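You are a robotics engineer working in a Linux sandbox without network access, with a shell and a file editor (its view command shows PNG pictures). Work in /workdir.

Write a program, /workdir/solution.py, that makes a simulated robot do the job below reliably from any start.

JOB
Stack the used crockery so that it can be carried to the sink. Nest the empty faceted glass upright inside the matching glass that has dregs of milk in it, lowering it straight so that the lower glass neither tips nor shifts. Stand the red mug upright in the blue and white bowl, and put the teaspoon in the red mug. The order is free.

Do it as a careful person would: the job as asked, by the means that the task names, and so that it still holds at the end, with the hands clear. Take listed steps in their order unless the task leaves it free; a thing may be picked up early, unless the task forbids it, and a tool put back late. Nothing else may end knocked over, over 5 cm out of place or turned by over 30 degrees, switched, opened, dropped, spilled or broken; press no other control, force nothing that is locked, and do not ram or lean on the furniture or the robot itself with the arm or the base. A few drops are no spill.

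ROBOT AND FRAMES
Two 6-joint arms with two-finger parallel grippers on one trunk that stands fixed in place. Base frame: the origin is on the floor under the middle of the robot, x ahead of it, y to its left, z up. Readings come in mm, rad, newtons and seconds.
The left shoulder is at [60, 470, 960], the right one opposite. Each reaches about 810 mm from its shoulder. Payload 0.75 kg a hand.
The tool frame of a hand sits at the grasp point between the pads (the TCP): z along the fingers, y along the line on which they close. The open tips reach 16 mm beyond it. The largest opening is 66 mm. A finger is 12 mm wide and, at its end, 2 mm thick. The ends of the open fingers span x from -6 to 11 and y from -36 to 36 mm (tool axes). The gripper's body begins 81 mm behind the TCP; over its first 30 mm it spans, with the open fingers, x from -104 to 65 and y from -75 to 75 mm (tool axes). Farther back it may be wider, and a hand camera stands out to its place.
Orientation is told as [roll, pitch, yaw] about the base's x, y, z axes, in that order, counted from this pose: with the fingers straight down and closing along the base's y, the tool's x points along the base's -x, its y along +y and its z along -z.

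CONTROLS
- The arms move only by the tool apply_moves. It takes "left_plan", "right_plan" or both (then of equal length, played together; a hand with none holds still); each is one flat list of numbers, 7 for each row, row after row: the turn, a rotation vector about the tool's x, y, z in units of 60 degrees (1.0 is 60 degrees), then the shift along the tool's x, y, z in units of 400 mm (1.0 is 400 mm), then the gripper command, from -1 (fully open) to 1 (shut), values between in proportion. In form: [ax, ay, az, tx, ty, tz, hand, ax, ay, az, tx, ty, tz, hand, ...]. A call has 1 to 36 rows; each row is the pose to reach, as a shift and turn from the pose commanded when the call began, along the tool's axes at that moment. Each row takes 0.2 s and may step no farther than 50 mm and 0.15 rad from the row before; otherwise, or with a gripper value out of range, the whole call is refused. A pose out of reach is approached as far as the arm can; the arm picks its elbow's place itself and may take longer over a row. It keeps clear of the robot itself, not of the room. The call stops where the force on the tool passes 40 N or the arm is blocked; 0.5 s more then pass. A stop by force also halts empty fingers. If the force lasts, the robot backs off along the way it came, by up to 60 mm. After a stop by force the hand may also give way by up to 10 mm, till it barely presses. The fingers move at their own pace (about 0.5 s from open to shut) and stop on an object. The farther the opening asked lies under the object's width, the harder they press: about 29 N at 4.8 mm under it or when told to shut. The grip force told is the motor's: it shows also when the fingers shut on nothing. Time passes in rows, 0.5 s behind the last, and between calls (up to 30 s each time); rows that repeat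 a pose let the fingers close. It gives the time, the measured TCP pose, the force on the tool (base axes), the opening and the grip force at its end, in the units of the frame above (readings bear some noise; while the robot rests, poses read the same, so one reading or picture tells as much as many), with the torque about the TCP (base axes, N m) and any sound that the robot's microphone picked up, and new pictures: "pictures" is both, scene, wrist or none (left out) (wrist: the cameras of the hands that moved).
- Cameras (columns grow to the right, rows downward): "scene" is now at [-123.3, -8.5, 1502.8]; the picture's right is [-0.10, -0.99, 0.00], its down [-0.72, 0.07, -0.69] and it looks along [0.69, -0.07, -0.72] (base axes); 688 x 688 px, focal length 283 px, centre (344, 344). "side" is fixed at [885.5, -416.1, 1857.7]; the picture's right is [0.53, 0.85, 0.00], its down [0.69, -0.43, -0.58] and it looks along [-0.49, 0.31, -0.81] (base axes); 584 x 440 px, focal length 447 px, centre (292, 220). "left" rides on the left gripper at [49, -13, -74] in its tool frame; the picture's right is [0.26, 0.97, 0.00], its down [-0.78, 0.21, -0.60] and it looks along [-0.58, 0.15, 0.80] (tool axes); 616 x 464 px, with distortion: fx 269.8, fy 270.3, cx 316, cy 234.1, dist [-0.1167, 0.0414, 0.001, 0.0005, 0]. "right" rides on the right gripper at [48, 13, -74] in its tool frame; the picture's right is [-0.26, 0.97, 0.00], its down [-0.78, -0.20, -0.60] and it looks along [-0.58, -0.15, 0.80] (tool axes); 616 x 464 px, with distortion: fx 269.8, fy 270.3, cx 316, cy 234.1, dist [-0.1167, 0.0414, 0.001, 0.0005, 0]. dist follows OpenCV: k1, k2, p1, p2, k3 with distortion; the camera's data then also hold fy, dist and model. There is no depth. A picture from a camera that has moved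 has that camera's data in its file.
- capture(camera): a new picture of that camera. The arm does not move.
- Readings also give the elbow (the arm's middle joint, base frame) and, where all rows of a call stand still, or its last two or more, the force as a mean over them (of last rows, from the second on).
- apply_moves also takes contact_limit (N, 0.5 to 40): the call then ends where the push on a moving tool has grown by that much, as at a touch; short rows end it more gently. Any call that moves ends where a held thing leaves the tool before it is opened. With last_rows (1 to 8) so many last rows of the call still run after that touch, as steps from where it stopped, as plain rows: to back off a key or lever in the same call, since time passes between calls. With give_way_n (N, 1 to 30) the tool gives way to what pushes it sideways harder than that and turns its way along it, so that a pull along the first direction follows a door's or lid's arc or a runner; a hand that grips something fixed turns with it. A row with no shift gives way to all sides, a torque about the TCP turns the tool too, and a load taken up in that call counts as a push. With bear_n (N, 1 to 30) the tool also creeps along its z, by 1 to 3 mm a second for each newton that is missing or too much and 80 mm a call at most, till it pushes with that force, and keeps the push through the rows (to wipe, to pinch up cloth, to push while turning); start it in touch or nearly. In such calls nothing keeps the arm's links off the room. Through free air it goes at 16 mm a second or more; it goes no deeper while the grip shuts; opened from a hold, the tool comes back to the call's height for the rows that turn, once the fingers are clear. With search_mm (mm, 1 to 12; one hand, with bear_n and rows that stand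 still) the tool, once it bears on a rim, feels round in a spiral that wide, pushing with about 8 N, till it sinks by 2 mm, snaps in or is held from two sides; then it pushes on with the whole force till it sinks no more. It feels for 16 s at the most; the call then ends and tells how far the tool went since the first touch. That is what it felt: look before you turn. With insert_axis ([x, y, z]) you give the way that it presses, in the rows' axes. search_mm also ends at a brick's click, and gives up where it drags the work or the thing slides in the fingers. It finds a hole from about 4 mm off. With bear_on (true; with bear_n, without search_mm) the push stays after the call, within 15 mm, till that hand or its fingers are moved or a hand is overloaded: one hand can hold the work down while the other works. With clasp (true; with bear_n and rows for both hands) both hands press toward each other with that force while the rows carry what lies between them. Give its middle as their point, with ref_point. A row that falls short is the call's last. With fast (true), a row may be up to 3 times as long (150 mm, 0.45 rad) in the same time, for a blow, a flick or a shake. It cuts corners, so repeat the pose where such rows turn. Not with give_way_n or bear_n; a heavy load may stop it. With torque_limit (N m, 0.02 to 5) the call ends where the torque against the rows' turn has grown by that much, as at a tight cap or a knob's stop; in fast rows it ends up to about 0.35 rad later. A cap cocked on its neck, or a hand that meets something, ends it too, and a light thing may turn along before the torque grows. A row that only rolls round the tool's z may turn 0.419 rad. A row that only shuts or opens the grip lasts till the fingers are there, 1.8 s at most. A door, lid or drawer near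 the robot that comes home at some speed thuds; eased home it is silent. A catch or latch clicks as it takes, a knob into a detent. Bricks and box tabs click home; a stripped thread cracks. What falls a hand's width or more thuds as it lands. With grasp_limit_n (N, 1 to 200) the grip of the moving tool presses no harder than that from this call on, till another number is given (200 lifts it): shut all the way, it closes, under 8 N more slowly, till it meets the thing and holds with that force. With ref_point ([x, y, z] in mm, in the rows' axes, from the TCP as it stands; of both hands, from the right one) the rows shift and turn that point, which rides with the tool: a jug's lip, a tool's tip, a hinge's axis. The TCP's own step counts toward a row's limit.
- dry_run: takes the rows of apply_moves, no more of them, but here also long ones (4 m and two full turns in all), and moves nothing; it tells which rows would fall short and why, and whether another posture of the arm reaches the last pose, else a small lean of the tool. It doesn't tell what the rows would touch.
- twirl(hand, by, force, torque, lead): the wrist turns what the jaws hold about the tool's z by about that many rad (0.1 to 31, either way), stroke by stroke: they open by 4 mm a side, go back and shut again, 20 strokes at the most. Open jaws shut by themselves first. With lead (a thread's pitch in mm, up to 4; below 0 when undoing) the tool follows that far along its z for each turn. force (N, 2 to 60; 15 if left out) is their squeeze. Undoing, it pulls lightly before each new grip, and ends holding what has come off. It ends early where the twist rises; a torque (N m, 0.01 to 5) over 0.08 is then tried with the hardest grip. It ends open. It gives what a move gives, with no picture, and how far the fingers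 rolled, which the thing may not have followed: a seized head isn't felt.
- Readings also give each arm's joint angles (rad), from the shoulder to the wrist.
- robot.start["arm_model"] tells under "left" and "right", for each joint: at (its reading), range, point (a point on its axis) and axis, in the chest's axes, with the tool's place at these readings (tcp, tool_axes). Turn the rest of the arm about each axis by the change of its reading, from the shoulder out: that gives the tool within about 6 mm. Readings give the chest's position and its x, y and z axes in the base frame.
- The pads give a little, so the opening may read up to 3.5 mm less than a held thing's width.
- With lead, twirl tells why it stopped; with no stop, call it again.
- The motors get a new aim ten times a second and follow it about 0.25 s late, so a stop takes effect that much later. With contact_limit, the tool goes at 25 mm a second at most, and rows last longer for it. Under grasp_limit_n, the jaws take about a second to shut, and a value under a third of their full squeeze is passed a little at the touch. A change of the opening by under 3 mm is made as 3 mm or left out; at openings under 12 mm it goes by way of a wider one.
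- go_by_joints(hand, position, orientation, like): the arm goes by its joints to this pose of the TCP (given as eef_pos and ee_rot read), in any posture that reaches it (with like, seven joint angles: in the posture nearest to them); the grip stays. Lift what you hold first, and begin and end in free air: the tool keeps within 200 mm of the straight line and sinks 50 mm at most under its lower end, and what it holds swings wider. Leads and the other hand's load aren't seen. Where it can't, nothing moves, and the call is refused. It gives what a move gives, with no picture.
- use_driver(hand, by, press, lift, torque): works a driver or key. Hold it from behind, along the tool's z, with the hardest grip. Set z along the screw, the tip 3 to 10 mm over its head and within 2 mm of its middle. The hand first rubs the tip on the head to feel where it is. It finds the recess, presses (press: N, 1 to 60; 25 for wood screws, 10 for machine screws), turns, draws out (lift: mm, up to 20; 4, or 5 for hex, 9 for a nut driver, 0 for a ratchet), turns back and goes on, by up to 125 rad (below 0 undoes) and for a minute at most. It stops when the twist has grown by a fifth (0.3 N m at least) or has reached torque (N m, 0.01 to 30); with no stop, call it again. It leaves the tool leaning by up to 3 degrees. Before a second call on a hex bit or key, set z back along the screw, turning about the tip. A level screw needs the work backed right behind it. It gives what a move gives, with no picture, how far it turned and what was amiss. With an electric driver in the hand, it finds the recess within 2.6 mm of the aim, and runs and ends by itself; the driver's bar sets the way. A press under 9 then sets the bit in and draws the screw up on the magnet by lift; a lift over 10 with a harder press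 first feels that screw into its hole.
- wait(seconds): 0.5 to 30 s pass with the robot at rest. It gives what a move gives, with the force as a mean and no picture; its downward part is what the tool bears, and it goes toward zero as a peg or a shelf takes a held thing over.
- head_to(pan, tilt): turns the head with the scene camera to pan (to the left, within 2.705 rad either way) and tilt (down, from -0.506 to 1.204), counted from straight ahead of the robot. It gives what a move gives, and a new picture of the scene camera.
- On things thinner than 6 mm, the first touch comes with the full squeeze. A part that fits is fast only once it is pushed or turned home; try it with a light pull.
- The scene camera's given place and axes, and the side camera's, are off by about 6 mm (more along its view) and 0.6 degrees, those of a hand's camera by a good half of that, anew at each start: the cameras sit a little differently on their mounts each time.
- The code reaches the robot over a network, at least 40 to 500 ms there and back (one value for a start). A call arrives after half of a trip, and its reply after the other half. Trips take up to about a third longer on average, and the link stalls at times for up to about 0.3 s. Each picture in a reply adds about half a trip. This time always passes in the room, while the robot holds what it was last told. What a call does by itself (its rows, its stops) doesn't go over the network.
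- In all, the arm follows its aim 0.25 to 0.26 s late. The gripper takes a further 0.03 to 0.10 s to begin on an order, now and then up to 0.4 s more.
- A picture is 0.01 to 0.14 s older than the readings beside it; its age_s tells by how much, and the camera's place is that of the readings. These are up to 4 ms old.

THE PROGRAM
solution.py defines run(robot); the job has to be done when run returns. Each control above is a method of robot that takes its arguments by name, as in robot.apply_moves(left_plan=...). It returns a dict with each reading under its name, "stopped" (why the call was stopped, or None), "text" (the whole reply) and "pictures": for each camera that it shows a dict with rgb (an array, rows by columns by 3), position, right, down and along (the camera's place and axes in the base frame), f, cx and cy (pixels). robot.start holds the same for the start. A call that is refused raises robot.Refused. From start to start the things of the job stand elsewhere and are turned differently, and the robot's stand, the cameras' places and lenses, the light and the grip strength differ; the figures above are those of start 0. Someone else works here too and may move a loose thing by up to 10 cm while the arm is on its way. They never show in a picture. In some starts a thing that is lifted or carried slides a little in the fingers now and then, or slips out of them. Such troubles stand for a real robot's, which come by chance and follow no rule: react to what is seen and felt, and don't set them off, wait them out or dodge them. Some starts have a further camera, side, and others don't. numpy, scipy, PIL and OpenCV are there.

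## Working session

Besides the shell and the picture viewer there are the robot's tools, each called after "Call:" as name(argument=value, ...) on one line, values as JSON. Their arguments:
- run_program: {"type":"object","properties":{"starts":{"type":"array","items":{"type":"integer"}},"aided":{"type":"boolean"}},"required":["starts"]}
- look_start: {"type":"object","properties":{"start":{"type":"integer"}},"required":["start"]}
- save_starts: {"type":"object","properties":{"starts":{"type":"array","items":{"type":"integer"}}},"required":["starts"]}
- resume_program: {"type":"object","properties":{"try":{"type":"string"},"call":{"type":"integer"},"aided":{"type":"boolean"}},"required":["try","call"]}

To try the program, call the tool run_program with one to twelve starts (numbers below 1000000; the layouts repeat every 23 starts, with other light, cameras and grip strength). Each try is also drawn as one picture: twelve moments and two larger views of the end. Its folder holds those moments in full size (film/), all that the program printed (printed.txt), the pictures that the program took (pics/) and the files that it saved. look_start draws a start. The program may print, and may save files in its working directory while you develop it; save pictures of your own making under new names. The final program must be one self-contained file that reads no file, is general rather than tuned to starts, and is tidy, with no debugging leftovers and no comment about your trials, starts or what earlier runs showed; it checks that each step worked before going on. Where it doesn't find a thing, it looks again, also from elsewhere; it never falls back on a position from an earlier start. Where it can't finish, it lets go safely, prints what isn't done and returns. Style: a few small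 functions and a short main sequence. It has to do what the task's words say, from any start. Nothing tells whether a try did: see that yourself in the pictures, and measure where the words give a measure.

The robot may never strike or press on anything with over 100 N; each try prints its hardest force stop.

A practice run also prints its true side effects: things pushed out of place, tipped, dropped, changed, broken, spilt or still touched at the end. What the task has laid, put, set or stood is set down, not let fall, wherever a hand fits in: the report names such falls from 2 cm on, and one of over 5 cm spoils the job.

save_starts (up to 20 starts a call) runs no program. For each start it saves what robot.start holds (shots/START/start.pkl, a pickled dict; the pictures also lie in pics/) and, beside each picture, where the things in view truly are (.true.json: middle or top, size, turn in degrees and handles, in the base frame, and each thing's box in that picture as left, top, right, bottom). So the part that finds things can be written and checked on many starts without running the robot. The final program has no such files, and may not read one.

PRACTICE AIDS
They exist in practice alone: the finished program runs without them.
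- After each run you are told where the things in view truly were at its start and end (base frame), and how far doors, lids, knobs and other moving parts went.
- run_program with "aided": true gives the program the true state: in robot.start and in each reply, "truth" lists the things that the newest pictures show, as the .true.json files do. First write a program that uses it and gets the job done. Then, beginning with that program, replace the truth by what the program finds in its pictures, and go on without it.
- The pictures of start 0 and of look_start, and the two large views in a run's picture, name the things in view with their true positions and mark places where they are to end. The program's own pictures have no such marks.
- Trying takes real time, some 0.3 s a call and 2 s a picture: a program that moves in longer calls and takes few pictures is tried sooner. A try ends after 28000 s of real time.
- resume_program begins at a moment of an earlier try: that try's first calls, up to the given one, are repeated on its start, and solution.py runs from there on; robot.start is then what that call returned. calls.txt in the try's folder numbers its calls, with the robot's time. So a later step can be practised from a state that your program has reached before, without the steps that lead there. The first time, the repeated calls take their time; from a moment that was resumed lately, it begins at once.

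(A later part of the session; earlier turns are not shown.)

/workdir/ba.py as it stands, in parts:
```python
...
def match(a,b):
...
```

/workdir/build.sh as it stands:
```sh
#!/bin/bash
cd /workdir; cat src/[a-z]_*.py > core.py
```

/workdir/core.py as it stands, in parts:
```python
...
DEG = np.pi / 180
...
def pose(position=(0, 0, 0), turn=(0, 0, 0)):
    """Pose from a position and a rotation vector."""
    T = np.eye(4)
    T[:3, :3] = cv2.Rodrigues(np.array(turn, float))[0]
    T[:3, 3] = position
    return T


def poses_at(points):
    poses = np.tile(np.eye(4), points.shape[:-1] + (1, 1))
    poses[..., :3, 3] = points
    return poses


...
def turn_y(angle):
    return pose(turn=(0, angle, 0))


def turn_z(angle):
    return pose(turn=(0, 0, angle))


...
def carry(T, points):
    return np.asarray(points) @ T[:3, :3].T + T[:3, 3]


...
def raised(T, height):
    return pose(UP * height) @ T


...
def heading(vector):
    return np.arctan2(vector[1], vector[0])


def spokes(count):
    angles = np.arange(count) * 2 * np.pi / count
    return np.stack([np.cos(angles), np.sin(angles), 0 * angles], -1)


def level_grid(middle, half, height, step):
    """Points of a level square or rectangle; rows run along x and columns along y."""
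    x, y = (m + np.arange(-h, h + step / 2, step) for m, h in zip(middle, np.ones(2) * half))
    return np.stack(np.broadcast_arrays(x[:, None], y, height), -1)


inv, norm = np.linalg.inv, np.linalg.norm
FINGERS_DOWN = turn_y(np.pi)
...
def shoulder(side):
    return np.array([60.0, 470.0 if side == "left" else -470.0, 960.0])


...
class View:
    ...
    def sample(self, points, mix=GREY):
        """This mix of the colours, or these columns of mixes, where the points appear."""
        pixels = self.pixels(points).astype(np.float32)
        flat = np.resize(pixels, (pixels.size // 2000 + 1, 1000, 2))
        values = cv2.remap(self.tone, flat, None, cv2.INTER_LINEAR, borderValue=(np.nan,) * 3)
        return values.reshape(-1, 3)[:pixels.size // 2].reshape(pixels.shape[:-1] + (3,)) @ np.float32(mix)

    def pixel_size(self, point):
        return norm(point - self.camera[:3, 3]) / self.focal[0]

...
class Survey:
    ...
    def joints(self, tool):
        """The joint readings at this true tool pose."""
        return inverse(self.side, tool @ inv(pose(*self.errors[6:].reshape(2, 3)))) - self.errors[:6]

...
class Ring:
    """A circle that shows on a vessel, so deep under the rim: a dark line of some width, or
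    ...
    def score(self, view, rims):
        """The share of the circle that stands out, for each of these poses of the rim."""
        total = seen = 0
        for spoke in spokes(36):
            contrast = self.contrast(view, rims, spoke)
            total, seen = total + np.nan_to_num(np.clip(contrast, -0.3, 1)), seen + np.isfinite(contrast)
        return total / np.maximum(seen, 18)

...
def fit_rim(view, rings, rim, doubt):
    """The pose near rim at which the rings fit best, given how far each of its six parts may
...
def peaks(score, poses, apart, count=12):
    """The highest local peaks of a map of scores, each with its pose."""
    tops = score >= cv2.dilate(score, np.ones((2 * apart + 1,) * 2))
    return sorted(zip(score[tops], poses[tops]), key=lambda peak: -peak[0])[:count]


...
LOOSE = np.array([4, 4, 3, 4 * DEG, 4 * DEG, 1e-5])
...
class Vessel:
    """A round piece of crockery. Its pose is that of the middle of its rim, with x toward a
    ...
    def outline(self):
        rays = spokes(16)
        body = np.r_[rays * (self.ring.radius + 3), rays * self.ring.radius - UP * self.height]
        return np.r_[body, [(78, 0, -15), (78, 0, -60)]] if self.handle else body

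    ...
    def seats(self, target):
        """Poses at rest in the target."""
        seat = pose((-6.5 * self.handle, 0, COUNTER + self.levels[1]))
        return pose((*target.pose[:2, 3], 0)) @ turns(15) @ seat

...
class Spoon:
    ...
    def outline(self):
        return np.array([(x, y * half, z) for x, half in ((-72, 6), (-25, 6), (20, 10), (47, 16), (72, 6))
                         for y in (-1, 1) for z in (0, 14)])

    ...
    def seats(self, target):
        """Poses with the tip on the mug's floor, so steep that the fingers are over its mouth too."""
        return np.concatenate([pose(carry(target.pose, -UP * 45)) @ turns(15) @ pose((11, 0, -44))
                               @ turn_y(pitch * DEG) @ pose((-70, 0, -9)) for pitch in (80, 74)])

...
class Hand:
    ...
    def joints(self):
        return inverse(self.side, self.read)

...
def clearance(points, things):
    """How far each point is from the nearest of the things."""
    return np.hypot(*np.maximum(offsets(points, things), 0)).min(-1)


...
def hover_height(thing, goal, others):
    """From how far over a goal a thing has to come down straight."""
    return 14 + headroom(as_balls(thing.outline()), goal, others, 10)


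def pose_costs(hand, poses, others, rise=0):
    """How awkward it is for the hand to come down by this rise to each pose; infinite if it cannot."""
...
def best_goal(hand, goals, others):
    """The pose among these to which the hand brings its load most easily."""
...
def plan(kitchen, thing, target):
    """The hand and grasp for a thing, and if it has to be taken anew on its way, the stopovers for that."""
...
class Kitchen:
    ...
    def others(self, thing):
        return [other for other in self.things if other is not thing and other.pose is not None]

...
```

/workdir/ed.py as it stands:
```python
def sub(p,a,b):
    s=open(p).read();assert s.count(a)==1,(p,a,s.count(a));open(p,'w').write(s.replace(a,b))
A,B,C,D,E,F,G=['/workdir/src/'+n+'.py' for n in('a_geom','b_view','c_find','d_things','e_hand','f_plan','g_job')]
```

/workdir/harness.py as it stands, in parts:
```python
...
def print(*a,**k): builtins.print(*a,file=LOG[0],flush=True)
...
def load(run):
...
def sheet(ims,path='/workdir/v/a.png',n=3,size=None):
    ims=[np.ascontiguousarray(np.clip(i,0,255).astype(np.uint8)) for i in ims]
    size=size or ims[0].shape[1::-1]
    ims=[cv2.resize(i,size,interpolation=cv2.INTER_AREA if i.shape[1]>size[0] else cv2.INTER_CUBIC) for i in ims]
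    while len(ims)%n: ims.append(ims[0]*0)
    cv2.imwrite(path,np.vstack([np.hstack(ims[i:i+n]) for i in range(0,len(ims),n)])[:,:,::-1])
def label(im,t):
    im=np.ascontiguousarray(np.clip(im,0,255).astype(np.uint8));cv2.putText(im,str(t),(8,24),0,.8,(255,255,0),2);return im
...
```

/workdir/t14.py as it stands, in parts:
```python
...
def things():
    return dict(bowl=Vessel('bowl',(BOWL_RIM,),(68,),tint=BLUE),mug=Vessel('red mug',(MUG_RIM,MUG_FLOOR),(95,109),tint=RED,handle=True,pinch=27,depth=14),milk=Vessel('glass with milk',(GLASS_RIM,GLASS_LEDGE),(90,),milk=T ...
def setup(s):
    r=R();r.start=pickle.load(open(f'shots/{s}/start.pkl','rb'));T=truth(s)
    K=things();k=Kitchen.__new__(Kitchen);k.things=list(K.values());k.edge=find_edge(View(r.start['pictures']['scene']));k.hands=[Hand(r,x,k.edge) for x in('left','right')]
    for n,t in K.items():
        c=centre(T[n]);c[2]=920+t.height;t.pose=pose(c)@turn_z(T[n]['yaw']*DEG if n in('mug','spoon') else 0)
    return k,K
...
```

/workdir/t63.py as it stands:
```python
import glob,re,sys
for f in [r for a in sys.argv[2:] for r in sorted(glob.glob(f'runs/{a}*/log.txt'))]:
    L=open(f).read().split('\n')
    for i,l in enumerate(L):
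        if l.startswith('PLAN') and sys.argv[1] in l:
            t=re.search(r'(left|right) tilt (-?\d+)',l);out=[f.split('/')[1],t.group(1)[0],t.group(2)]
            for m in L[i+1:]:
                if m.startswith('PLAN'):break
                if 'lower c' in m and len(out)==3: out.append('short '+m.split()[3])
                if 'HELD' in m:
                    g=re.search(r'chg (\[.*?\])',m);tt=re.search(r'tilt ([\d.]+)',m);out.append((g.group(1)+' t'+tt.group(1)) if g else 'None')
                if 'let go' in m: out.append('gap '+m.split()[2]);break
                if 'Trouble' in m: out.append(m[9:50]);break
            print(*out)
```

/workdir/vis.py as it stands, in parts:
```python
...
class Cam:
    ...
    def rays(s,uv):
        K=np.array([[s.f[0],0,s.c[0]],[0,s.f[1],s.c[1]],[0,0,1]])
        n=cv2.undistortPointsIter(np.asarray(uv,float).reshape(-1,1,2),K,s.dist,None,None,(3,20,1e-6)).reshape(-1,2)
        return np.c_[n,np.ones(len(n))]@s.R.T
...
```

```bash
cd /workdir; cat > t64.py <<'E'
from t14 import *
def mk(tilts,extra):
    def grasps(self,side):
        for azimuth, facing, tilt in itertools.product(range(-165, 181, 15), (1, -1), tilts):
            averted = (facing > 0) == (side == "left")
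            if abs(azimuth) > 50 if self.handle else 20 * averted <= tilt <= 40:
                yield (((tilt - 5) / (30 if self.handle else 20)) ** 2 + 0.5 * (tilt < 0) + 0.3 * averted+extra(tilt),
                       turn_z(azimuth * DEG) @ pose((self.ring.radius, 0, -self.pinch / 2 * np.cos(tilt * DEG)))
                       @ turn_z(facing * np.pi / 2) @ FINGERS_DOWN @ turn_y(tilt * DEG)
                       @ pose((-3.5, 0, self.pinch / 2 - 16)))
    Vessel.grasps=grasps
for tilts in (range(-40,41,10),[*range(-40,41,10),45]):
  mk(tilts,lambda t:0)
  for s in (0,7,15,22,19,5):
    k,K=setup(s);th=K['mug'];oth=k.others(th);out=[]
    for n in range(4):
        try: h,g,stop=plan(k,th,K['bowl'])
        except Trouble as e: out.append('NONE');break
        G=th.pose@g;h.load,h.hold=th,inv(g);goal=best_goal(h,th.seats(K['bowl']) if stop is None else stop,oth);E=goal@g;h.load=None
        out.append(f'{th.pose[:2,3].round()} {h.side[0]} t{np.arcsin(G[2,0])/DEG:.0f} e{h.survey.joints(G)[2]:.2f}/{h.survey.joints(raised(G,28))[2]:.2f}>{h.survey.joints(raised(E,hover_height(th,goal,oth)))[2]:.1f} c{pose_costs(h,G[None],oth)[0]:.1f}>{pose_costs(h,E[None],oth)[0]:.1f}'+(f' RELAY{goal[:2,3].round()}' if stop is not None else ''));th.pose=goal
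        if stop is None: break
    print(s,*out)
E
python t64.py; grep -n "mug" runs/018_start92/log.txt | cut -c1-210 | head -50
```

```text
0 [539. -12.] r t40 e0.97/0.87>1.0 c2.2>1.3 RELAY[517.   0.] [517.   0.] l t40 e1.03/0.94>1.3 c0.8>0.0
7 NONE
15 NONE
22 [ 463. -119.] r t40 e1.34/1.27>1.5 c0.1>0.0 RELAY[434. -40.] [434. -40.] l t40 e1.09/1.00>1.4 c0.7>0.0
19 [525.  25.] l t40 e1.11/1.02>1.3 c0.7>0.0
5 [536. 108.] l t40 e1.36/1.29>1.4 c0.0>0.0
0 [539. -12.] l t45 e0.96/0.86>1.3 c1.5>0.0
7 [561.  -7.] l t45 e0.86/0.75>1.4 c13.6>0.0
15 [560. -13.] r t45 e0.99/0.90>1.3 c0.8>0.3 RELAY[517. -40.] [517. -40.] l t45 e0.93/0.83>1.5 c2.1>0.0
22 [ 463. -119.] r t40 e1.34/1.27>1.5 c0.1>0.0 RELAY[434. -40.] [434. -40.] l t40 e1.09/1.00>1.4 c0.7>0.0
19 [525.  25.] l t40 e1.11/1.02>1.3 c0.7>0.0
5 [536. 108.] l t40 e1.36/1.29>1.4 c0.0>0.0
2:overview red mug [array([547., -15.]), array([ 643., -217.]), array([ 564., -246.])]
28:  IS_IN v14 empty glass True 0.89 [ 543.1 -401.1 1043.2] yaw 0 tilt 2.9 [('facet', 539, -401, 997, 1), ('facet', 540, -401, 965, 0), ('mug', 542, 7, 967, 0), ('cerea', 455, 228, 954, 0), ('teasp', 418, 30, 9
32:  IS_IN v16 red mug False 0.4 [ 547.   -15.3 1015. ] yaw 0 tilt 0.0 False
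33: v17 c77 red mug: a=0.98 [ 530.8   -7.1 1015. ] yaw -0 tilt 0.0 d [-0.3  0.1  0. ] | err [-8.3  4.6  0.5] true yaw 81.0 tilt 0
34: v18 c79 red mug: a=1.00 [ 527.    -3.8 1015. ] yaw -0 tilt 0.0 d [-3.7  3.3 -0. ] | err [-12.    8.    0.5] true yaw 81.0 tilt 0
35:  located red mug [ 527.    -3.8 1015. ] yaw 80 tilt 0.0 | err [-12.    8.    0.5] true yaw 81.0 tilt 0
36:PLAN t168 red mug left tilt 60 [-0.9  0.6  1.2  0.6  0.3  2.4]  [-1.  -1.8  3.8  1.9 -1.5  2. ] [-1.7  1.3 -0.3] 12
37: v19 c82 red mug: a=1.00 [ 532.    -8.9 1014.5] yaw 80 tilt 0.0 d [ 5.  -5.1 -0.5] | err [-7.   2.9  0. ] true yaw 81.0 tilt 0
38: v20 c84 red mug: a=1.00 [ 532.8   -9.  1014.7] yaw 80 tilt 0.0 d [ 0.8 -0.1  0.2] | err [-6.2  2.7  0.2] true yaw 81.0 tilt 0
40: v21 c100 HELD red mug: a=1.00 [ 537.7  -14.  1014.8] yaw 74 tilt 5.5 hold [ -0.8 -37.4  13.4] chg [-3.2  0.9 10.3 -7.1 -2.8 -0.7] | err [-1.1  4.3 -1.7] true yaw 74.0 tilt 5
43:Trouble: the red mug is not between the fingers.
48:  IS_IN v23 red mug False 0.39 [ 535.2  -10.3 1015. ] yaw 0 tilt 0.0 False
49: v24 c112 red mug: a=1.00 [ 516.5  -35.3 1015. ] yaw 0 tilt 0.0 d [ 0.3 -0.   0. ] | err [-6.1  3.2  0.5] true yaw 67.0 tilt 0
50: v25 c114 red mug: a=1.00 [ 516.2  -35.3 1015. ] yaw 0 tilt 0.0 d [-0.3 -0.  -0. ] | err [-6.4  3.1  0.5] true yaw 67.0 tilt 0
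51:  located red mug [ 516.2  -35.3 1015. ] yaw 68 tilt 0.0 | err [-6.4  3.1  0.5] true yaw 67.0 tilt 0
52:PLAN t240 red mug left tilt 50 [-0.8  0.6  1.1 -0.5  0.7 -2.6]  [-0.8 -0.1  0.7  1.8  0.1  2.1] [-0.6  0.6 -0.4] 27
53: v26 c116 red mug: a=1.00 [ 516.9  -35.8 1015.1] yaw 68 tilt 0.0 d [ 0.7 -0.4  0.1] | err [-5.7  2.7  0.6] true yaw 67.0 tilt 0
54: v27 c118 red mug: a=1.00 [ 517.6  -35.5 1016.3] yaw 68 tilt 0.0 d [0.7 0.3 1.2] | err [-5.   3.   1.8] true yaw 67.0 tilt 0
57: v28 c141 HELD red mug: a=1.00 [ 515.6  -39.4 1015.7] yaw 68 tilt 1.4 hold [ -3.7 -35.   13.6] chg [-11.2   3.3  14.4  -1.4  -2.1  -1. ] | err [-2.5  3.4 -0.8] true yaw 62.0 tilt 6
60:Trouble: the red mug is not between the fingers.
65:  IS_IN v30 red mug False 0.57 [ 448.5  223.8 1015. ] yaw 0 tilt 0.0 False
66: v31 c152 red mug: a=0.49 [ 453.3  235.1 1015. ] yaw 0 tilt 0.0 d [-0.1  0.3 -0. ] | err [  3.7  15.2 -11.5] true yaw 36.0 tilt 19
67: v32 c154 red mug: a=0.47 [ 450.8  237.3 1015. ] yaw 0 tilt 0.0 d [-2.5  2.3  0. ] | err [  1.1  17.5 -11.5] true yaw 36.0 tilt 19
68:  located red mug [ 450.8  237.3 1015. ] yaw 28 tilt 0.0 | err [  1.1  17.5 -11.5] true yaw 36.0 tilt 19
69:PLAN t324 red mug left tilt 10 [-0.5  0.1  1.6 -0.2  1.3 -2.3]  [-0.8  0.2  0.3  1.9  0.3  2.1] [-0.9  0.5 -0.8] 44
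70: v33 c156 red mug: a=0.61 [ 453.5  237.3 1014. ] yaw 28 tilt 0.0 d [ 2.8 -0.1 -1. ] | err [  3.9  17.4 -12.5] true yaw 36.0 tilt 19
71: v34 c158 red mug: a=0.51 [ 447.3  238.9 1015.1] yaw 28 tilt 0.0 d [-6.2  1.7  1.1] | err [ -2.3  19.1 -11.4] true yaw 36.0 tilt 19
73: v35 c171 HELD red mug: a=0.42 None  | err [ -2.2   9.3 -13.2] true yaw 50.0 tilt 21
74:Trouble: the red mug does not show in the hand.
76:Trouble: the red mug is not between the fingers.
81:  IS_IN v37 red mug False 0.4 [ 448.5  240.4 1015. ] yaw 0 tilt 0.0 False
82: v38 c182 red mug: a=0.29 None  | err [-45.4  39.6 -11.5] true yaw 79.0 tilt 48
83: v38 c182 red mug: a=0.27 None  | err [ 61.1  26.1 -11.5] true yaw 79.0 tilt 48
84: v38 c182 red mug: a=0.24 None  | err [  5.6  32.1 -11.5] true yaw 79.0 tilt 48
85:overview red mug [array([ 643., -217.]), array([ 573., -189.]), array([491., 302.])]
86: v39 c186 red mug: a=0.24 None  | err [ 162.3 -452.8  -11.5] true yaw 79.0 tilt 48
87: v39 c186 red mug: a=0.17 None  | err [ 234.3 -391.3  -11.5] true yaw 79.0 tilt 48
88: v39 c186 red mug: a=0.20 None  | err [ 157.8 -344.8  -11.5] true yaw 79.0 tilt 48
89: v40 c188 red mug: a=0.29 None  | err [ 146.7 -486.   -11.5] true yaw 79.0 tilt 48
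90: v40 c188 red mug: a=0.27 None  | err [ 211.2 -474.   -11.5] true yaw 79.0 tilt 48
91: v40 c188 red mug: a=0.19 None  | err [ 145.2 -349.5  -11.5] true yaw 79.0 tilt 48
92: v41 c191 red mug: a=0.29 None  | err [-27.4  53.2 -11.5] true yaw 79.0 tilt 48
93: v41 c191 red mug: a=0.46 None  | err [  7.1  12.7 -11.5] true yaw 79.0 tilt 48
94: v41 c191 red mug: a=0.23 None  | err [ 59.6  14.2 -11.5] true yaw 79.0 tilt 48
95: v42 c194 red mug: a=0.90 [ 540.5 -402.7 1015. ] yaw 0 tilt 0.0 d [-1.   0.8 -0. ] | err [  73.1 -622.1  -11.5] true yaw 79.0 tilt 48
96: v42 c194 red mug: a=0.67 [ 332.6 -530.5 1037.4] yaw 0 tilt 11.3 d [-1.9  8.  22.4] | err [-134.8 -749.8   10.9] true yaw 79.0 tilt 48
97: v42 c194 red mug: a=0.24 None  | err [ -15.9 -655.8  -11.5] true yaw 79.0 tilt 48
98: v43 c196 red mug: a=0.81 [ 539.4 -397.9 1015. ] yaw 0 tilt 0.0 d [ 0.9  0.6 -0. ] | err [  72.  -617.3  -11.5] true yaw 79.0 tilt 48
99: v43 c196 red mug: a=0.26 None  | err [ 108.6 -560.8  -11.5] true yaw 79.0 tilt 48
100: v43 c196 red mug: a=0.33 None  | err [ 116.1 -491.8  -11.5] true yaw 79.0 tilt 48
```

```bash
cd /workdir; for r in 016_start15 016_start69 016_start76 017_start84 018_start99 018_start91 016_start74; do echo $r; grep -A6 "PLAN.*red mug" runs/$r/log.txt | grep -m3 -E "PLAN|lower|settle" | cut -c1-200; done; sed -n 1,60p runs/018_start99/printed.txt | cut -c1-200 | head -20
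```

```text
016_start15
PLAN t725 red mug left tilt 50 [-0.8  0.7  1.  -0.4  0.7 -2.6]  [ 1.2 -0.1  0.  -2.8 -0.3 -2.5] [-0.6 -0.1  1. ] 91
   lower c337 left 4.0 gap 27.9 off [-1.3 -0.8] 28:19.2/6 .. 14:7.5/5 11:4.6/6 8:4.5/9 5:4.1/11 2:4.0/12 10:4.0/-1
016_start69
PLAN t203 red mug left tilt 50 [-0.9  0.6  1.   0.2  0.6  2.8]  [-0.9  0.  -0.1  2.   0.4  2.3] [-0.4  0.1  2.4] 12
   lower c112 left 2.5 gap 27.8 off [0.7 0.6] 40:18.8/-1 .. 17:5.3/5 14:3.8/6 11:2.5/10 8:2.6/11 5:2.6/12 14:2.5/-1
016_start76
PLAN t141 red mug left tilt 50 [-0.7  0.6  1.  -0.6  0.7 -2.4]  [-0.4  0.3  0.1  0.8  1.8  0. ] [-0.6  0.5 -0.7] 12
   lower c96 left 5.8 gap 28.1 off [-1.3  1.4] 59:25.3/5 .. 35:7.0/2 32:5.5/5 29:5.4/6 26:5.3/-1 23:5.2/6 32:5.8/-7
017_start84
PLAN t181 red mug left tilt 50 [-0.8  0.7  0.9 -0.3  0.7 -2.6]  [ 1.2 -0.2 -0.  -2.8 -0.4 -2.7] [-0.3 -0.2  1.7] 11
   lower c109 left 5.4 gap 28.1 off [0.9 0.2] 28:24.8/6 .. 13:8.8/5 10:6.9/6 7:5.8/7 4:5.6/12 1:5.7/9 8:5.4/0
018_start99
PLAN t152 red mug left tilt 50 [-0.7  0.6  1.  -0.5  0.6 -2.5]  [-0.4 -0.   0.1  0.9  1.9 -0.1] [-0.2  0.4 -0.4] 11
   lower c93 left 5.4 gap 27.9 off [1.2 0. ] 27:20.7/3 .. 16:10.6/7 13:6.4/7 10:6.4/10 6:6.2/10 3:5.8/15 12:5.4/-2
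018_start91
PLAN t172 red mug right tilt 60 [0.5 0.1 1.9 1.4 0.6 1.4]  [ 2.1  0.2 -0.1 -4.3 -0.   3.5] [-0.9 -0.1  1.7] 47
   lower c112 left 8.4 gap 27.8 off [-0.6 -1.9] 26:24.4/6 .. 13:9.9/6 10:8.2/5 7:8.2/7 4:8.4/11 1:8.3/10 10:8.4/6
PLAN t246 red mug right tilt 60 [0.5 0.1 1.9 1.4 0.5 1.4]  [ 2.1  0.2 -0.3 -4.3  0.   3.4] [-0.8  0.   1.7] 61
016_start74
PLAN t141 red mug left tilt 40 [-0.6  0.4  1.4 -0.4  0.8 -2.6]  [-0.1  0.2  0.1  0.2 -0.8  2.1] [-1.2  0.6 -1. ] 16
   lower c94 left 1.4 gap 28.1 off [ 0.2 -0.4] 22:22.8/6 .. 9:9.4/6 6:7.4/7 3:4.8/6 0:1.9/7 -3:1.4/6 -0:1.4/4
```

```bash
cd /workdir; grep -n "HELD red mug" runs/018_start99/log.txt runs/017_start84/log.txt runs/018_start92/log.txt | cut -c1-90; ls runs/018_start99/ runs/018_start99/film | head -30
```

```text
runs/018_start99/log.txt:40: v21 c96 HELD red mug: a=1.00 [ 553.1   -5.1 1024.3] yaw 75 ti
runs/018_start99/log.txt:43: v22 c98 HELD red mug: a=1.00 [ 468.1  245.1 1125.5] yaw 61 ti
runs/017_start84/log.txt:52: v27 c112 HELD red mug: a=1.00 [ 562.1  -10.6 1021.8] yaw 106 
runs/017_start84/log.txt:55: v28 c115 HELD red mug: a=1.00 [ 460.8  287.9 1121.6] yaw 89 t
runs/017_start84/log.txt:57: v29 c117 HELD red mug: a=1.00 [ 459.7  289.3 1124. ] yaw 90 t
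runs/018_start92/log.txt:40: v21 c100 HELD red mug: a=1.00 [ 537.7  -14.  1014.8] yaw 74 t
runs/018_start92/log.txt:57: v28 c141 HELD red mug: a=1.00 [ 515.6  -39.4 1015.7] yaw 68 t
runs/018_start92/log.txt:73: v35 c171 HELD red mug: a=0.42 None  | err [ -2.2   9.3 -13.2]
runs/018_start99/:
calls.txt
film
film.png
log.pkl
log.txt
pics
printed.txt
solution.py

runs/018_start99/film:
00_0s.png
01_21s.png
02_51s.png
03_69s.png
04_96s.png
05_122s.png
06_158s.png
07_199s.png
08_253s.png
09_298s.png
10_370s.png
11_433s.png
```

```bash
cd /workdir; grep -n -A14 "mug is not between" runs/018_start96/log.txt | tail -15 | cut -c1-170; tail -12 runs/018_start96/printed.txt | cut -c1-200; cat > t65.py <<'E'
from harness import *
from core import *
ims=[]
for a in sys.argv[1:]:
    r,ks=a.split(':');V=load(r)
    for k in ks.split(','): ims.append(label(V[int(k)].rgb*1.3,r[-2:]+' '+k));print(r,k,V[int(k)].camera[:3,3],[(t['name'],t['centre'],t['yaw'],t['tilt']) for t in V[int(k)].truth or [] if t['tilt']>30])
sheet(ims)
E
python t65.py 018_start96:28,29,30 016_start1:15,16,20 013_start1:16,17,20
```

```text
59:Trouble: the red mug is not between the fingers.
60-  let go 0.0 None
61- v29 c128 bowl: a=1.00 [403.2 348.4 988. ] yaw -0 tilt 0.0 d [0.1 0.3 0. ] | err [ 0.2 -0.6  0. ] true yaw 119.0 tilt 0
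62- v30 c130 bowl: a=1.00 [402.9 349.4 988. ] yaw -0 tilt 0.0 d [-0.3  1.  -0. ] | err [-0.1  0.4  0. ] true yaw 119.0 tilt 0
63-  located bowl [402.9 349.4 988. ] yaw -0 tilt 0.0 | err [-0.1  0.4  0. ] true yaw 119.0 tilt 0
64-  IS_IN v30 red mug False 0.29 [ 400.3  179.5 1015. ] yaw 0 tilt 0.0 False
65- v31 c132 red mug: a=0.31 None  | err [51.1 59.8 16.5] true yaw -69.0 tilt 89
66- v31 c132 red mug: a=0.23 None  | err [72.1 -7.7 16.5] true yaw -69.0 tilt 89
67- v31 c132 red mug: a=0.19 None  | err [-23.9 -72.2  16.5] true yaw -69.0 tilt 89
68-overview red mug [array([472., -97.]), array([ 470., -156.]), array([328., 165.])]
69- v32 c136 red mug: a=0.25 None  | err [ 107.5 -336.4   16.5] true yaw -69.0 tilt 89
70- v32 c136 red mug: a=0.32 None  | err [ 140.5 -274.9   16.5] true yaw -69.0 tilt 89
71- v32 c136 red mug: a=0.27 None  | err [ 101.5 -228.4   16.5] true yaw -69.0 tilt 89
72- v33 c138 red mug: a=0.16 None  | err [ 111.8 -356.9   16.5] true yaw -69.0 tilt 89
73- v33 c138 red mug: a=0.18 None  | err [  77.3 -446.9   16.5] true yaw -69.0 tilt 89
c251 Trouble: the red mug is nowhere to be seen.
c292 Trouble: the red mug is nowhere to be seen.
c335 Trouble: the red mug is nowhere to be seen.
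c335 Not done: the red mug is not in the bowl.
c372 Trouble: the red mug is nowhere to be seen.
c411 Trouble: the red mug is nowhere to be seen.
c450 Trouble: the red mug is nowhere to be seen.
c489 Trouble: the red mug is nowhere to be seen.
c526 Trouble: the red mug is nowhere to be seen.
c565 Trouble: the red mug is nowhere to be seen.
c602 Trouble: the red mug is nowhere to be seen.
c602 Not done: the teaspoon is not in the red mug.
018_start96 28 [ 383.3   61.9 1099.8] []
018_start96 29 [ 328.5  361.9 1256.6] [('mug', [418.0, 179.0, 951.0], -69.0, 89)]
018_start96 30 [ 381.6  302.7 1193.9] [('mug', [418.0, 179.0, 951.0], -69.0, 89)]
016_start1 15 [ 306.  -249.5 1251.1] [('faceted glass', [277.0, -196.0, 956.0], 63.0, 79)]
016_start1 16 [ 178.6 -261.1 1274.4] [('faceted glass', [277.0, -196.0, 956.0], 63.0, 79)]
016_start1 20 [ 213.1 -342.6 1274.7] [('faceted glass', [277.0, -196.0, 956.0], 63.0, 79)]
013_start1 16 [ 377.8  550.5 1263.6] [('faceted glass', [295.0, -213.0, 957.0], -51.0, 78)]
013_start1 17 [ 192.4 -273.6 1273.9] [('faceted glass', [293.0, -214.0, 957.0], -51.0, 78)]
013_start1 20 [ 211.5 -347.8 1275.3] [('faceted glass', [291.0, -215.0, 957.0], -51.0, 78)]
```

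View /workdir/v/a.png

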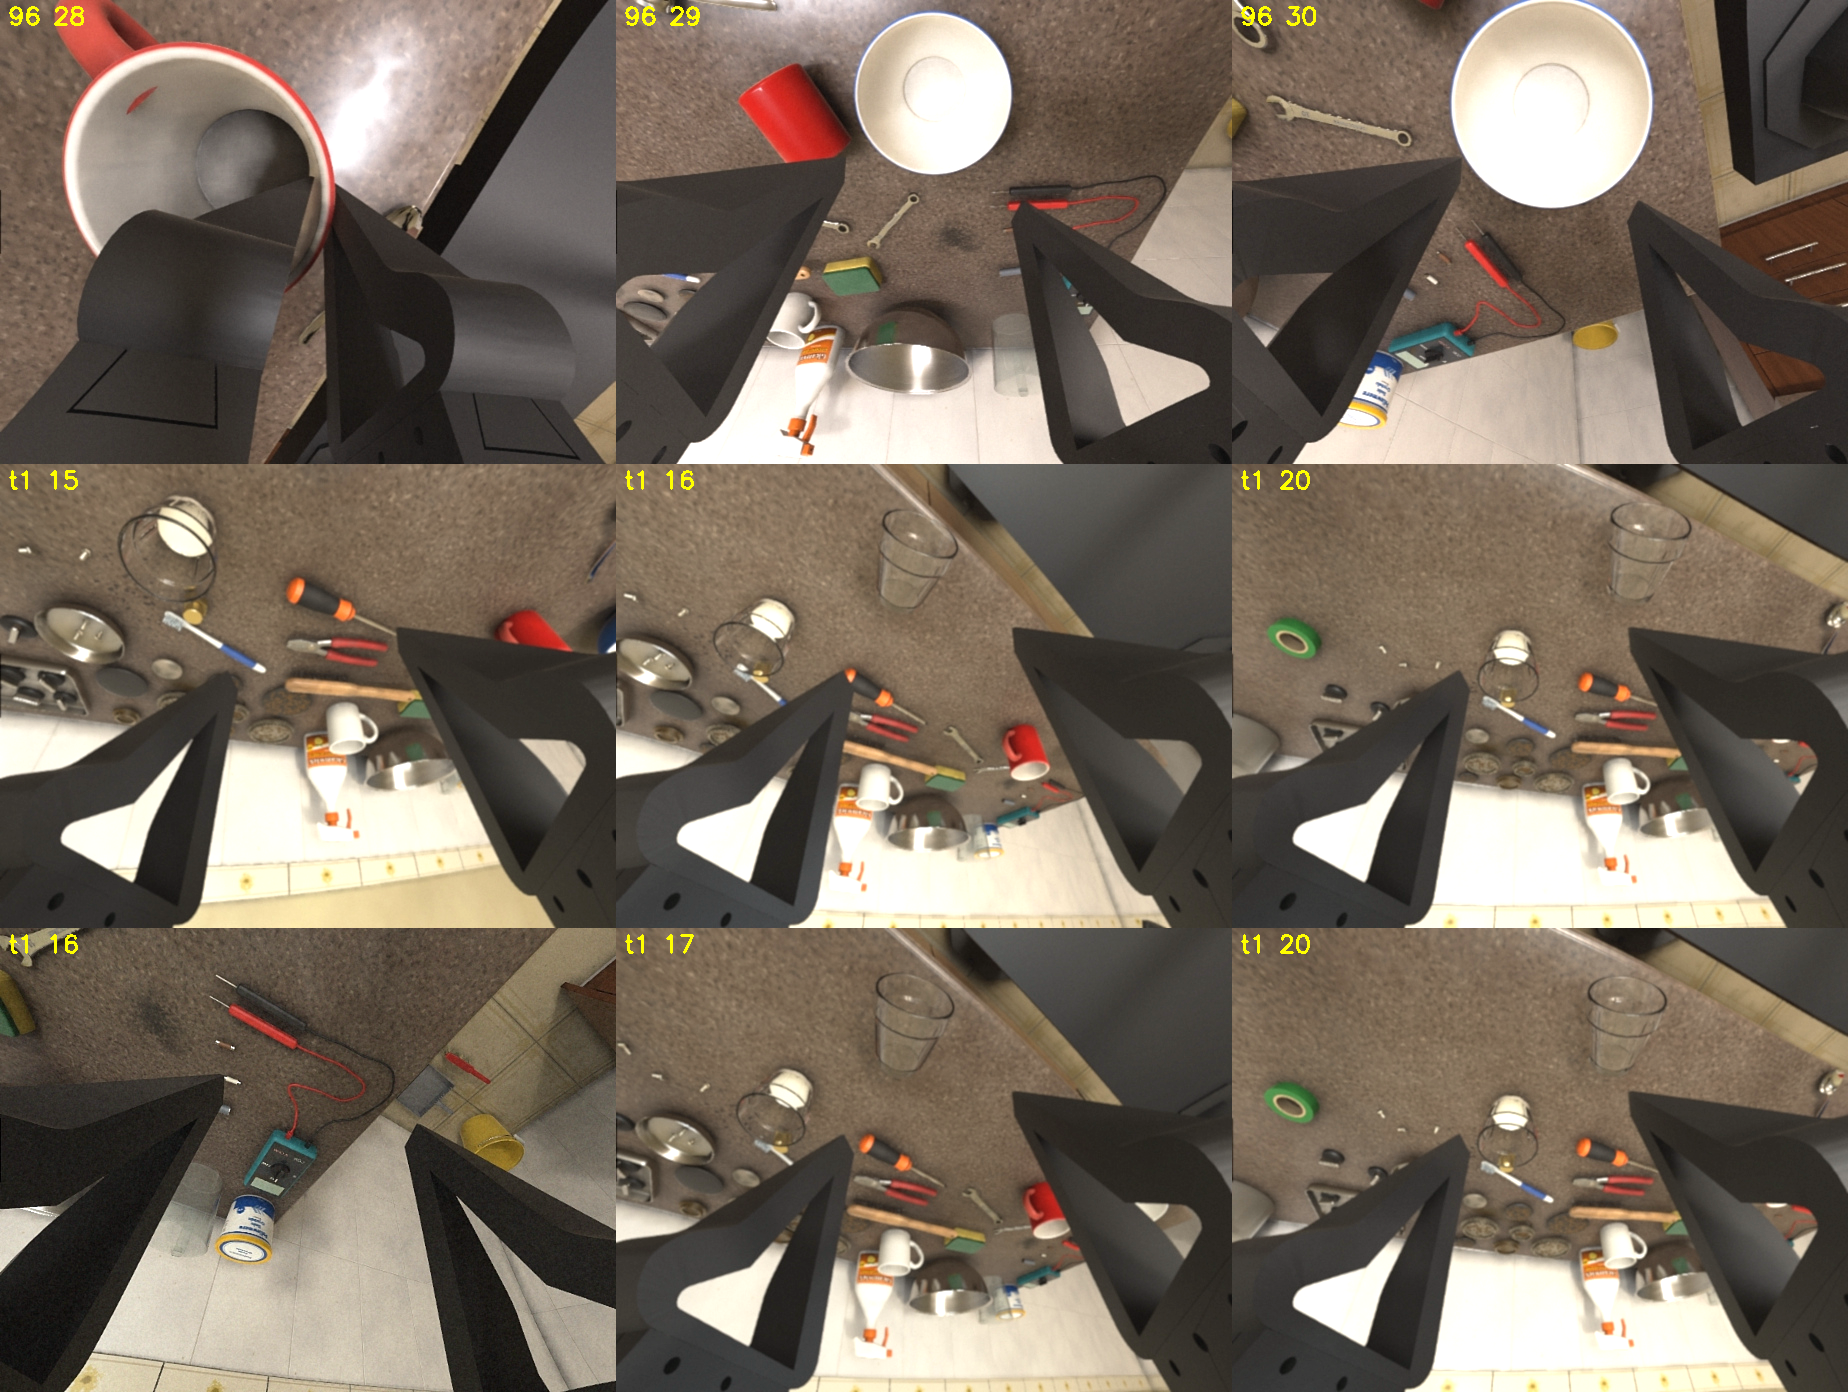

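```bash
cd /workdir; cat > t66.py <<'E'
from t14 import *
rng=np.random.default_rng(0)
def grasps(th,tilts):
    for azimuth, facing, tilt in itertools.product(range(-165, 181, 15), (1, -1), tilts):
        yield tilt,turn_z(azimuth * DEG) @ pose((th.ring.radius, 0, -th.pinch / 2 * np.cos(tilt * DEG))) @ turn_z(facing * np.pi / 2) @ FINGERS_DOWN @ turn_y(tilt * DEG) @ pose((-3.5, 0, th.pinch / 2 - 16))
for name,tg,lean,z in (('glass','milk',78.5,41.5),('mug','bowl',90,39)):
  res=[]
  for s in range(23):
    k,K=setup(s);th=K[name];oth=k.others(th);p0=th.pose
    W=list(grasps(th,(-45,-40,-30,-20,0,20,30,40,45)));G=np.array([g for _,g in W]);tl=np.array([t for t,_ in W])
    for n in range(12):
        for _ in range(200):
            c=(K[tg].pose[:2,3]+p0[:2,3])/2+rng.normal(size=2)*70;yaw=rng.uniform(0,6.283)
            T=pose((*c,920+z))@turn_z(yaw)@turn_y(lean*DEG)@pose((0,0,45));O=carry(T,th.outline()[:32])
            if O[:,0].min()>k.edge and O[:,0].max()<k.edge+280 and clearance(O*(1,1,0),oth).min()>0: break
        c=np.array([np.maximum(pose_costs(h,T@G,oth),pose_costs(h,T@pose((0,0,25))@G,oth)) for h in k.hands])
        near=min(k.hands,key=lambda h:norm(T[:3,3]-shoulder(h.side)))
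        rel=abs((yaw-heading(T[:3,3]-shoulder(near.side))+np.pi)%(2*np.pi)-np.pi)/DEG
        res.append((rel,c.min(),c[:,tl>=0].min(),c[:,abs(tl)<=40].min()))
  res=np.array(res)
  print(name,'ok',(res[:,1:]<10).mean(0)*100,'any',(res[:,1:]<99).mean(0)*100)
  for a in range(0,180,30): m=(res[:,0]>=a)&(res[:,0]<a+30);print('  ',a,m.sum(),(res[m,1:]<10).mean(0)*100,(res[m,1:]<99).mean(0)*100)
E
python t66.py
```

```text
glass ok [67.  64.5 63. ] any [74.3 73.9 68.1]
   0 57 [8.8 7.  5.3] [24.6 24.6 14. ]
   30 49 [46.9 38.8 40.8] [57.1 55.1 46.9]
   60 42 [95.2 90.5 92.9] [100.  100.   95.2]
   90 39 [84.6 84.6 79.5] [89.7 89.7 84.6]
   120 40 [92.5 92.5 87.5] [95.  95.  92.5]
   150 49 [95.9 95.9 93.9] [98.  98.  95.9]
mug ok [58.  55.1 54. ] any [64.5 62.7 62.3]
   0 41 [22.  14.6 17.1] [29.3 24.4 26.8]
   30 49 [30.6 26.5 24.5] [36.7 34.7 34.7]
   60 53 [71.7 66.  67.9] [83.  79.2 79.2]
   90 46 [80.4 80.4 78.3] [89.1 89.1 87. ]
   120 38 [68.4 68.4 63.2] [71.1 71.1 71.1]
   150 49 [71.4 71.4 69.4] [73.5 73.5 71.4]
```

```bash
cd /workdir
cat > t67.py <<'E'
from t14 import *
import core
old=Ring.contrast
def contrast(self, view, rims, rays, offsets=0.0):
    outward = (rims[..., :3, :3] @ rays[..., None])[..., 0]
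    points = rims[..., :3, 3] - self.depth * rims[..., :3, 2] + (self.radius + offsets) * outward
    aside = np.cross(np.cross(rims[..., :3, 2], outward), view.camera[:3, 3] - points)
    aside/=norm(aside,axis=-1,keepdims=True)
    width = max(self.line or 1.2, (1.6 if self.line else 1.2) * view.pixel_size(points.reshape(-1, 3).mean(0)))
    across = (-1, -0.25, 0.25, 1) if self.line else (-1, 1)
    inner, *on, outer = view.sample(np.array([points + s * width * aside for s in across]), self.mix)
    return (np.minimum(inner, outer) - sum(on) / 2 if self.line else inner - outer) / self.clear
K=things()
for run,k,name,c in (('016_start1',16,'glass',(277,-196)),('016_start1',20,'glass',(277,-196)),('013_start1',17,'glass',(293,-214)),('013_start1',20,'glass',(293,-214))):
    v=load(run)[k];th=K[name]
    for f in (old,contrast):
        Ring.contrast=f;t0=time.time();out=[]
        mid=np.array([c[0]+40,c[1]-30,961.5]);P=poses_at(level_grid(mid,130,mid[2],2.5))
        h=heading(v.camera[:3,3]-mid)
        for yaw in range(-60,61,10):
            rims=P@turn_z(h+yaw*DEG)@turn_y(78.5*DEG)
            s=th.ring.score(v,rims);out+=peaks(s,rims,10,20)
        out=[(sum(r.score(v,T) for r in th.rings),s,T) for s,T in out];out.sort(key=lambda p:-p[0])
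        print(run,k,f.__qualname__,round(time.time()-t0,1))
        for s3,s,T in out[:4]:
            r,a=fit_rim(v,th.rings,T,LOOSE)
            print('   ',round(s3,2),round(s,2),T[:3,3],round(heading(T[:,2])/DEG),'a',round(a,2),carry(r,(0,0,-45)),round(heading(r[:,2])/DEG),round(np.arccos(r[2,2])/DEG))
E
python t67.py
```

```text
016_start1 16 Ring.contrast 3.4
    0.04 0.0 [ 187.  -336.   961.5] 164 a 0.0 [ 229.4 -348.   952.5] 164 78
    0.01 0.0 [ 187.  -328.5  961.5] 164 a 0.0 [ 229.4 -340.5  952.5] 164 78
    0.01 0.0 [ 187.  -348.5  961.5] 174 a 0.0 [ 230.9 -352.9  952.5] 174 78
    0.0 0.0 [ 187.  -356.   961.5] 134 a 0.0 [ 217.8 -387.6  952.5] 134 78
016_start1 16 contrast 4.7
    0.04 0.2 [ 262.  -206.   961.5] -166 a 0.36 [ 304.6 -194.8  952.6] -165 79
    0.03 0.27 [ 237.  -211.   961.5] -156 a 0.43 [ 277.6 -193.2  953.1] -157 78
    0.0 0.0 [ 187.  -356.   961.5] -176 a 0.0 [ 231.  -352.7  952.5] -176 78
    0.0 0.0 [ 187.  -356.   961.5] 134 a 0.0 [ 217.8 -387.6  952.5] 134 78
016_start1 20 Ring.contrast 3.3
    0.04 0.05 [ 352.  -106.   961.5] -132 a 0.0 [381.3 -73.1 952.5] -132 78
    0.03 0.03 [ 422.  -101.   961.5] -92 a 0.23 [422.6 -56.5 952.8] -91 79
    0.03 0.03 [379.5 -96.  961.5] -82 a 0.0 [373.1 -52.4 952.5] -82 78
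    0.03 0.03 [ 349.5 -101.   961.5] -142 a 0.0 [384.1 -73.7 952.5] -142 78
016_start1 20 contrast 4.5
    0.09 0.09 [ 349.5 -101.   961.5] -142 a 0.06 [384.  -73.6 952.6] -142 78
    0.08 0.09 [ 352.  -106.   961.5] -132 a 0.03 [381.7 -72.7 953.4] -132 79
    0.06 0.06 [ 422.  -106.   961.5] -82 a 0.2 [416.5 -62.2 953.2] -82 78
    0.06 0.06 [344.5 -96.  961.5] -152 a 0.06 [383.5 -74.6 953.2] -152 79
013_start1 17 Ring.contrast 3.3
    0.02 0.05 [ 240.5 -359.   961.5] 132 a 0.0 [ 270.  -391.8  952.5] 132 78
    0.0 0.0 [ 203.  -374.   961.5] 132 a 0.0 [ 232.5 -406.8  952.5] 132 78
    0.0 0.0 [ 203.  -371.5  961.5] 132 a 0.0 [ 232.5 -404.3  952.5] 132 78
    0.0 0.0 [ 203.  -369.   961.5] 132 a 0.0 [ 232.5 -401.8  952.5] 132 78
013_start1 17 contrast 4.5
    0.05 0.31 [ 255.5 -229.   961.5] -158 a 0.67 [ 294.  -214.5  961.3] -160 78
    0.03 0.19 [ 270.5 -361.5  961.5] -108 a 0.47 [ 284.7 -319.5  953.9] -108 78
    0.03 0.17 [ 238.  -299.   961.5] 152 a 0.31 [ 279.2 -318.3  952.9] 154 78
    0.01 0.0 [ 203.  -374.   961.5] 172 a 0.0 [ 246.7 -380.2  952.5] 172 78
013_start1 20 Ring.contrast 3.1
    0.07 0.04 [ 228.  -119.   961.5] -79 a 0.17 [220.3 -76.7 950.3] -80 77
    0.07 0.04 [ 228.  -151.5  961.5] -79 a 0.16 [ 220.5 -107.8  954.2] -80 79
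    0.03 0.03 [ 368.  -116.5  961.5] -109 a 0.03 [382.7 -74.9 952.5] -109 78
    0.02 0.04 [ 368.  -114.   961.5] -99 a 0.03 [375.2 -70.5 952.5] -100 79
013_start1 20 contrast 4.5
    0.1 0.05 [ 228.  -119.   961.5] -79 a 0.19 [220.2 -76.5 950.6] -80 78
    0.05 0.05 [ 368.  -116.5  961.5] -109 a 0.07 [382.4 -75.2 951.9] -109 78
    0.03 0.03 [ 365.5 -114.   961.5] -119 a 0.03 [388.2 -75.9 952.9] -120 79
    0.03 0.4 [ 250.5 -229.   961.5] -159 a 0.73 [ 291.9 -216.5  961. ] -160 79
```

```bash
cd /workdir; cat > t68.py <<'E'
import glob,re,sys,numpy as np
# agreement of accepted measurements, true vs false
R={}
for f in [r for a in sys.argv[1:] for r in sorted(glob.glob(f'runs/{a}*/log.txt'))]:
    for l in open(f):
        m=re.match(r' v\d+ c\d+ (red mug|bowl|empty glass|glass with milk): a=([\d.]+) \[(.*?)\].*err \[(.*?)\] true yaw \S+ tilt (\d+)',l)
        if m:
            e=np.array(m.group(4).split(),float);R.setdefault((m.group(1),bool(np.hypot(*e[:2])<17 and int(m.group(5))<10)),[]).append(float(m.group(2)))
for k,v in sorted(R.items()): print(k,len(v),np.sort(v)[:14] if k[1] else np.sort(v)[::-1][:30])
E
python t68.py 016 017 018; cat t57.py
```

```text
('bowl', True) 217 [0.48 0.49 0.51 0.52 0.59 0.7  0.7  0.7  0.72 0.79 0.83 0.83 0.84 0.85]
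('empty glass', True) 209 [0.46 0.47 0.47 0.54 0.55 0.55 0.56 0.57 0.58 0.6  0.61 0.61 0.61 0.61]
('glass with milk', False) 1 [0.49]
('glass with milk', True) 204 [0.47 0.48 0.49 0.49 0.5  0.5  0.51 0.51 0.51 0.51 0.51 0.51 0.52 0.52]
('red mug', False) 114 [0.9  0.89 0.88 0.88 0.87 0.87 0.86 0.86 0.86 0.85 0.85 0.84 0.84 0.84
 0.84 0.84 0.84 0.84 0.83 0.83 0.83 0.83 0.82 0.82 0.82 0.82 0.82 0.82
 0.82 0.82]
('red mug', True) 419 [0.52 0.55 0.56 0.64 0.64 0.67 0.68 0.68 0.75 0.77 0.78 0.79 0.79 0.8 ]
import os;os.environ['OMP_NUM_THREADS']='1';os.environ['OPENBLAS_NUM_THREADS']='1'
import sys,glob
from harness import *
import core
from core import *
from t14 import things
from multiprocessing import Pool
np.set_printoptions(precision=2)
K=things();H={t.name:t for t in K.values()}
last={};f=core.fit_rim
def gg(*a):
    r=f(*a);last['r']=r;return r
core.fit_rim=gg
def job(run):
    L=load(run);o=[]
    for c in L.calls:
        if c[0] not in('measure','held') or c[1]=='teaspoon' or c[2]>60: continue
        v=L[c[2]];th=H[c[1]]
        if c[0]=='measure': r=th.measure(v,c[3])
        else:
            r=th.measure_held(v,v.tool,inv(v.tool)@c[3],v.gap);r=None if r is None else v.tool@r
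        T,a=last['r']
        tr=[t for t in v.truth if t['name']==NAMES[c[1]] and 'centre' in t]
        d=min([norm(T[:3,3]-centre(t)) for t in tr]+[999])
        lr=None
        if r is not None and c[0]=='measure' and d<18 and v.pixel_size(T[:3,3])>.85 and 'glass' in c[1]:
            t=min(tr,key=lambda t:norm(T[:3,3]-centre(t)));lr=(th.looks_right(v,r),[int(x) for x in t['centre']])
        o.append((run,c[2],c[0],c[1],r is not None,c[4] is not None,a,d,lr))
    return o
with Pool(2) as p: R=sum(p.map(job,[r.split('/')[1] for a in sys.argv[1:] for r in sorted(glob.glob(f'runs/{a}_*/log.pkl'))],1),[])
pickle.dump(R,open('t57.pkl','wb'))
for k in('measure','held'):
  for n in H:
    T=[r for r in R if r[2]==k and r[3]==n and r[7]<18];F=[r for r in R if r[2]==k and r[3]==n and r[7]>=18]
    if T: print(k,n,len(T),'missed',[(r[0],r[1],round(r[6],2)) for r in T if not r[4]],'low',np.sort([r[6] for r in T])[:5],'|',len(F),'false',[(r[0],r[1],round(r[6],2),round(r[7])) for r in F if r[4]],np.sort([r[6] for r in F])[-4:])
print([(r[0],r[1],r[3][:5],r[8][1]) for r in R if r[8] and not r[8][0]])
```

```bash
cd /workdir; cat > p1.py <<'E'
from ed import *
sub(A,'''def spokes(count):''','''def is_askew(T):
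    return T[2, 2] < np.cos(14 * DEG)


def spokes(count):''')
sub(C,'''        width = max(self.line or 1.2, (1.6 if self.line else 1.2) * view.pixel_size(points.reshape(-1, 3).mean(0)))
        across = (-1, -0.25, 0.25, 1) if self.line else (-1, 1)
        inner, *on, outer = view.sample(np.array([points + s * width * outward for s in across]), self.mix)
''','''        middle = points.reshape(-1, 3).mean(0)
        across = np.cross(np.cross(rims[..., :3, 2], outward), view.camera[:3, 3] - middle)
        width = max(self.line or 1.2, (1.6 if self.line else 1.2) * view.pixel_size(middle))
        across *= width / norm(across, axis=-1, keepdims=True)
        steps = (-1, -0.25, 0.25, 1) if self.line else (-1, 1)
        inner, *on, outer = view.sample(np.array([points + s * across for s in steps]), self.mix)
''')
E
cp core.py core_prev.py; python t57.py 017 > v/t57_old.txt 2>&1; python p1.py; ./build.sh; python t57.py 017 > v/t57_new.txt 2>&1; cut -c1-330 v/t57_old.txt; echo; cut -c1-330 v/t57_new.txt; cat t13.py
```

```text
measure bowl 58 missed [('017_start80', 17, np.float64(0.44))] low [0.44 0.71 0.84 0.84 0.93] | 4 false [] [0.08 0.08 0.12 0.31]
measure red mug 127 missed [] low [0.61 0.67 0.7  0.73 0.78] | 1 false [] [0.27]
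measure glass with milk 59 missed [] low [0.57 0.57 0.6  0.67 0.67] | 0 false [] []
measure empty glass 64 missed [] low [0.6  0.66 0.67 0.7  0.71] | 4 false [] [0.14 0.19 0.25 0.25]
held red mug 29 missed [] low [1. 1. 1. 1. 1.] | 0 false [] []
held empty glass 31 missed [] low [0.63 0.71 0.77 0.77 0.78] | 0 false [] []
[]

measure bowl 58 missed [('017_start80', 17, np.float64(0.44))] low [0.44 0.7  0.82 0.82 0.93] | 4 false [] [0.08 0.12 0.12 0.31]
measure red mug 127 missed [] low [0.62 0.64 0.74 0.77 0.79] | 1 false [] [0.21]
measure glass with milk 59 missed [] low [0.56 0.56 0.62 0.67 0.69] | 0 false [] []
measure empty glass 64 missed [] low [0.59 0.66 0.67 0.69 0.69] | 4 false [] [0.12 0.19 0.26 0.34]
held red mug 29 missed [] low [1. 1. 1. 1. 1.] | 0 false [] []
held empty glass 31 missed [] low [0.64 0.71 0.71 0.75 0.76] | 0 false [] []
[]
from harness import *
from core import *
from t12 import truth
import time,core
K=dict(bowl=Vessel("bowl", (BOWL_RIM,), (68,), tint=BLUE),mug=Vessel("red mug", (MUG_RIM,MUG_FLOOR), (95, 109), tint=RED, handle=True),milk=Vessel("glass with milk", (GLASS_RIM,), (90,), milk=True),glass=Vessel("empty glass", (GLASS_RIM, GLASS_FLOOR), (90, 117)),spoon=Spoon())
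_p=core.peaks;S=[]
def pk(score,poses,apart,count=12):
    tops = score >= cv2.dilate(score, np.ones((2 * apart + 1,) * 2));S[:]=np.sort(score[tops])[::-1][:3];return _p(score,poses,apart,count)
core.peaks=pk
for s in range(int(sys.argv[1]),int(sys.argv[2])):
    d=pickle.load(open(f'shots/{s}/start.pkl','rb'));v=View(d['pictures']['scene']);T=truth(s);t0=time.time()
    edge=find_edge(v);out=[]
    for n,k in K.items():
        if n=='spoon':
            for o in K.values():
                if o is not k and o.pose is not None: v.hide(carry(o.pose,o.outline()*1.2))
        c=k.candidates(v,np.array([edge+k.strip/2,0,920+k.height]),(k.strip/2,600))[:3];k.pose=c[0] if c else None
        rank=[i for i,r in enumerate(c) if norm(r[:2,3]-centre(T[n])[:2])<45]
        out.append(f'{n} {rank[:1]}')
    print(s,edge,' | '.join(out),np.round(S),[(int(r[0,3]-edge),int(r[1,3])) for r in c],round(time.time()-t0,1))
```

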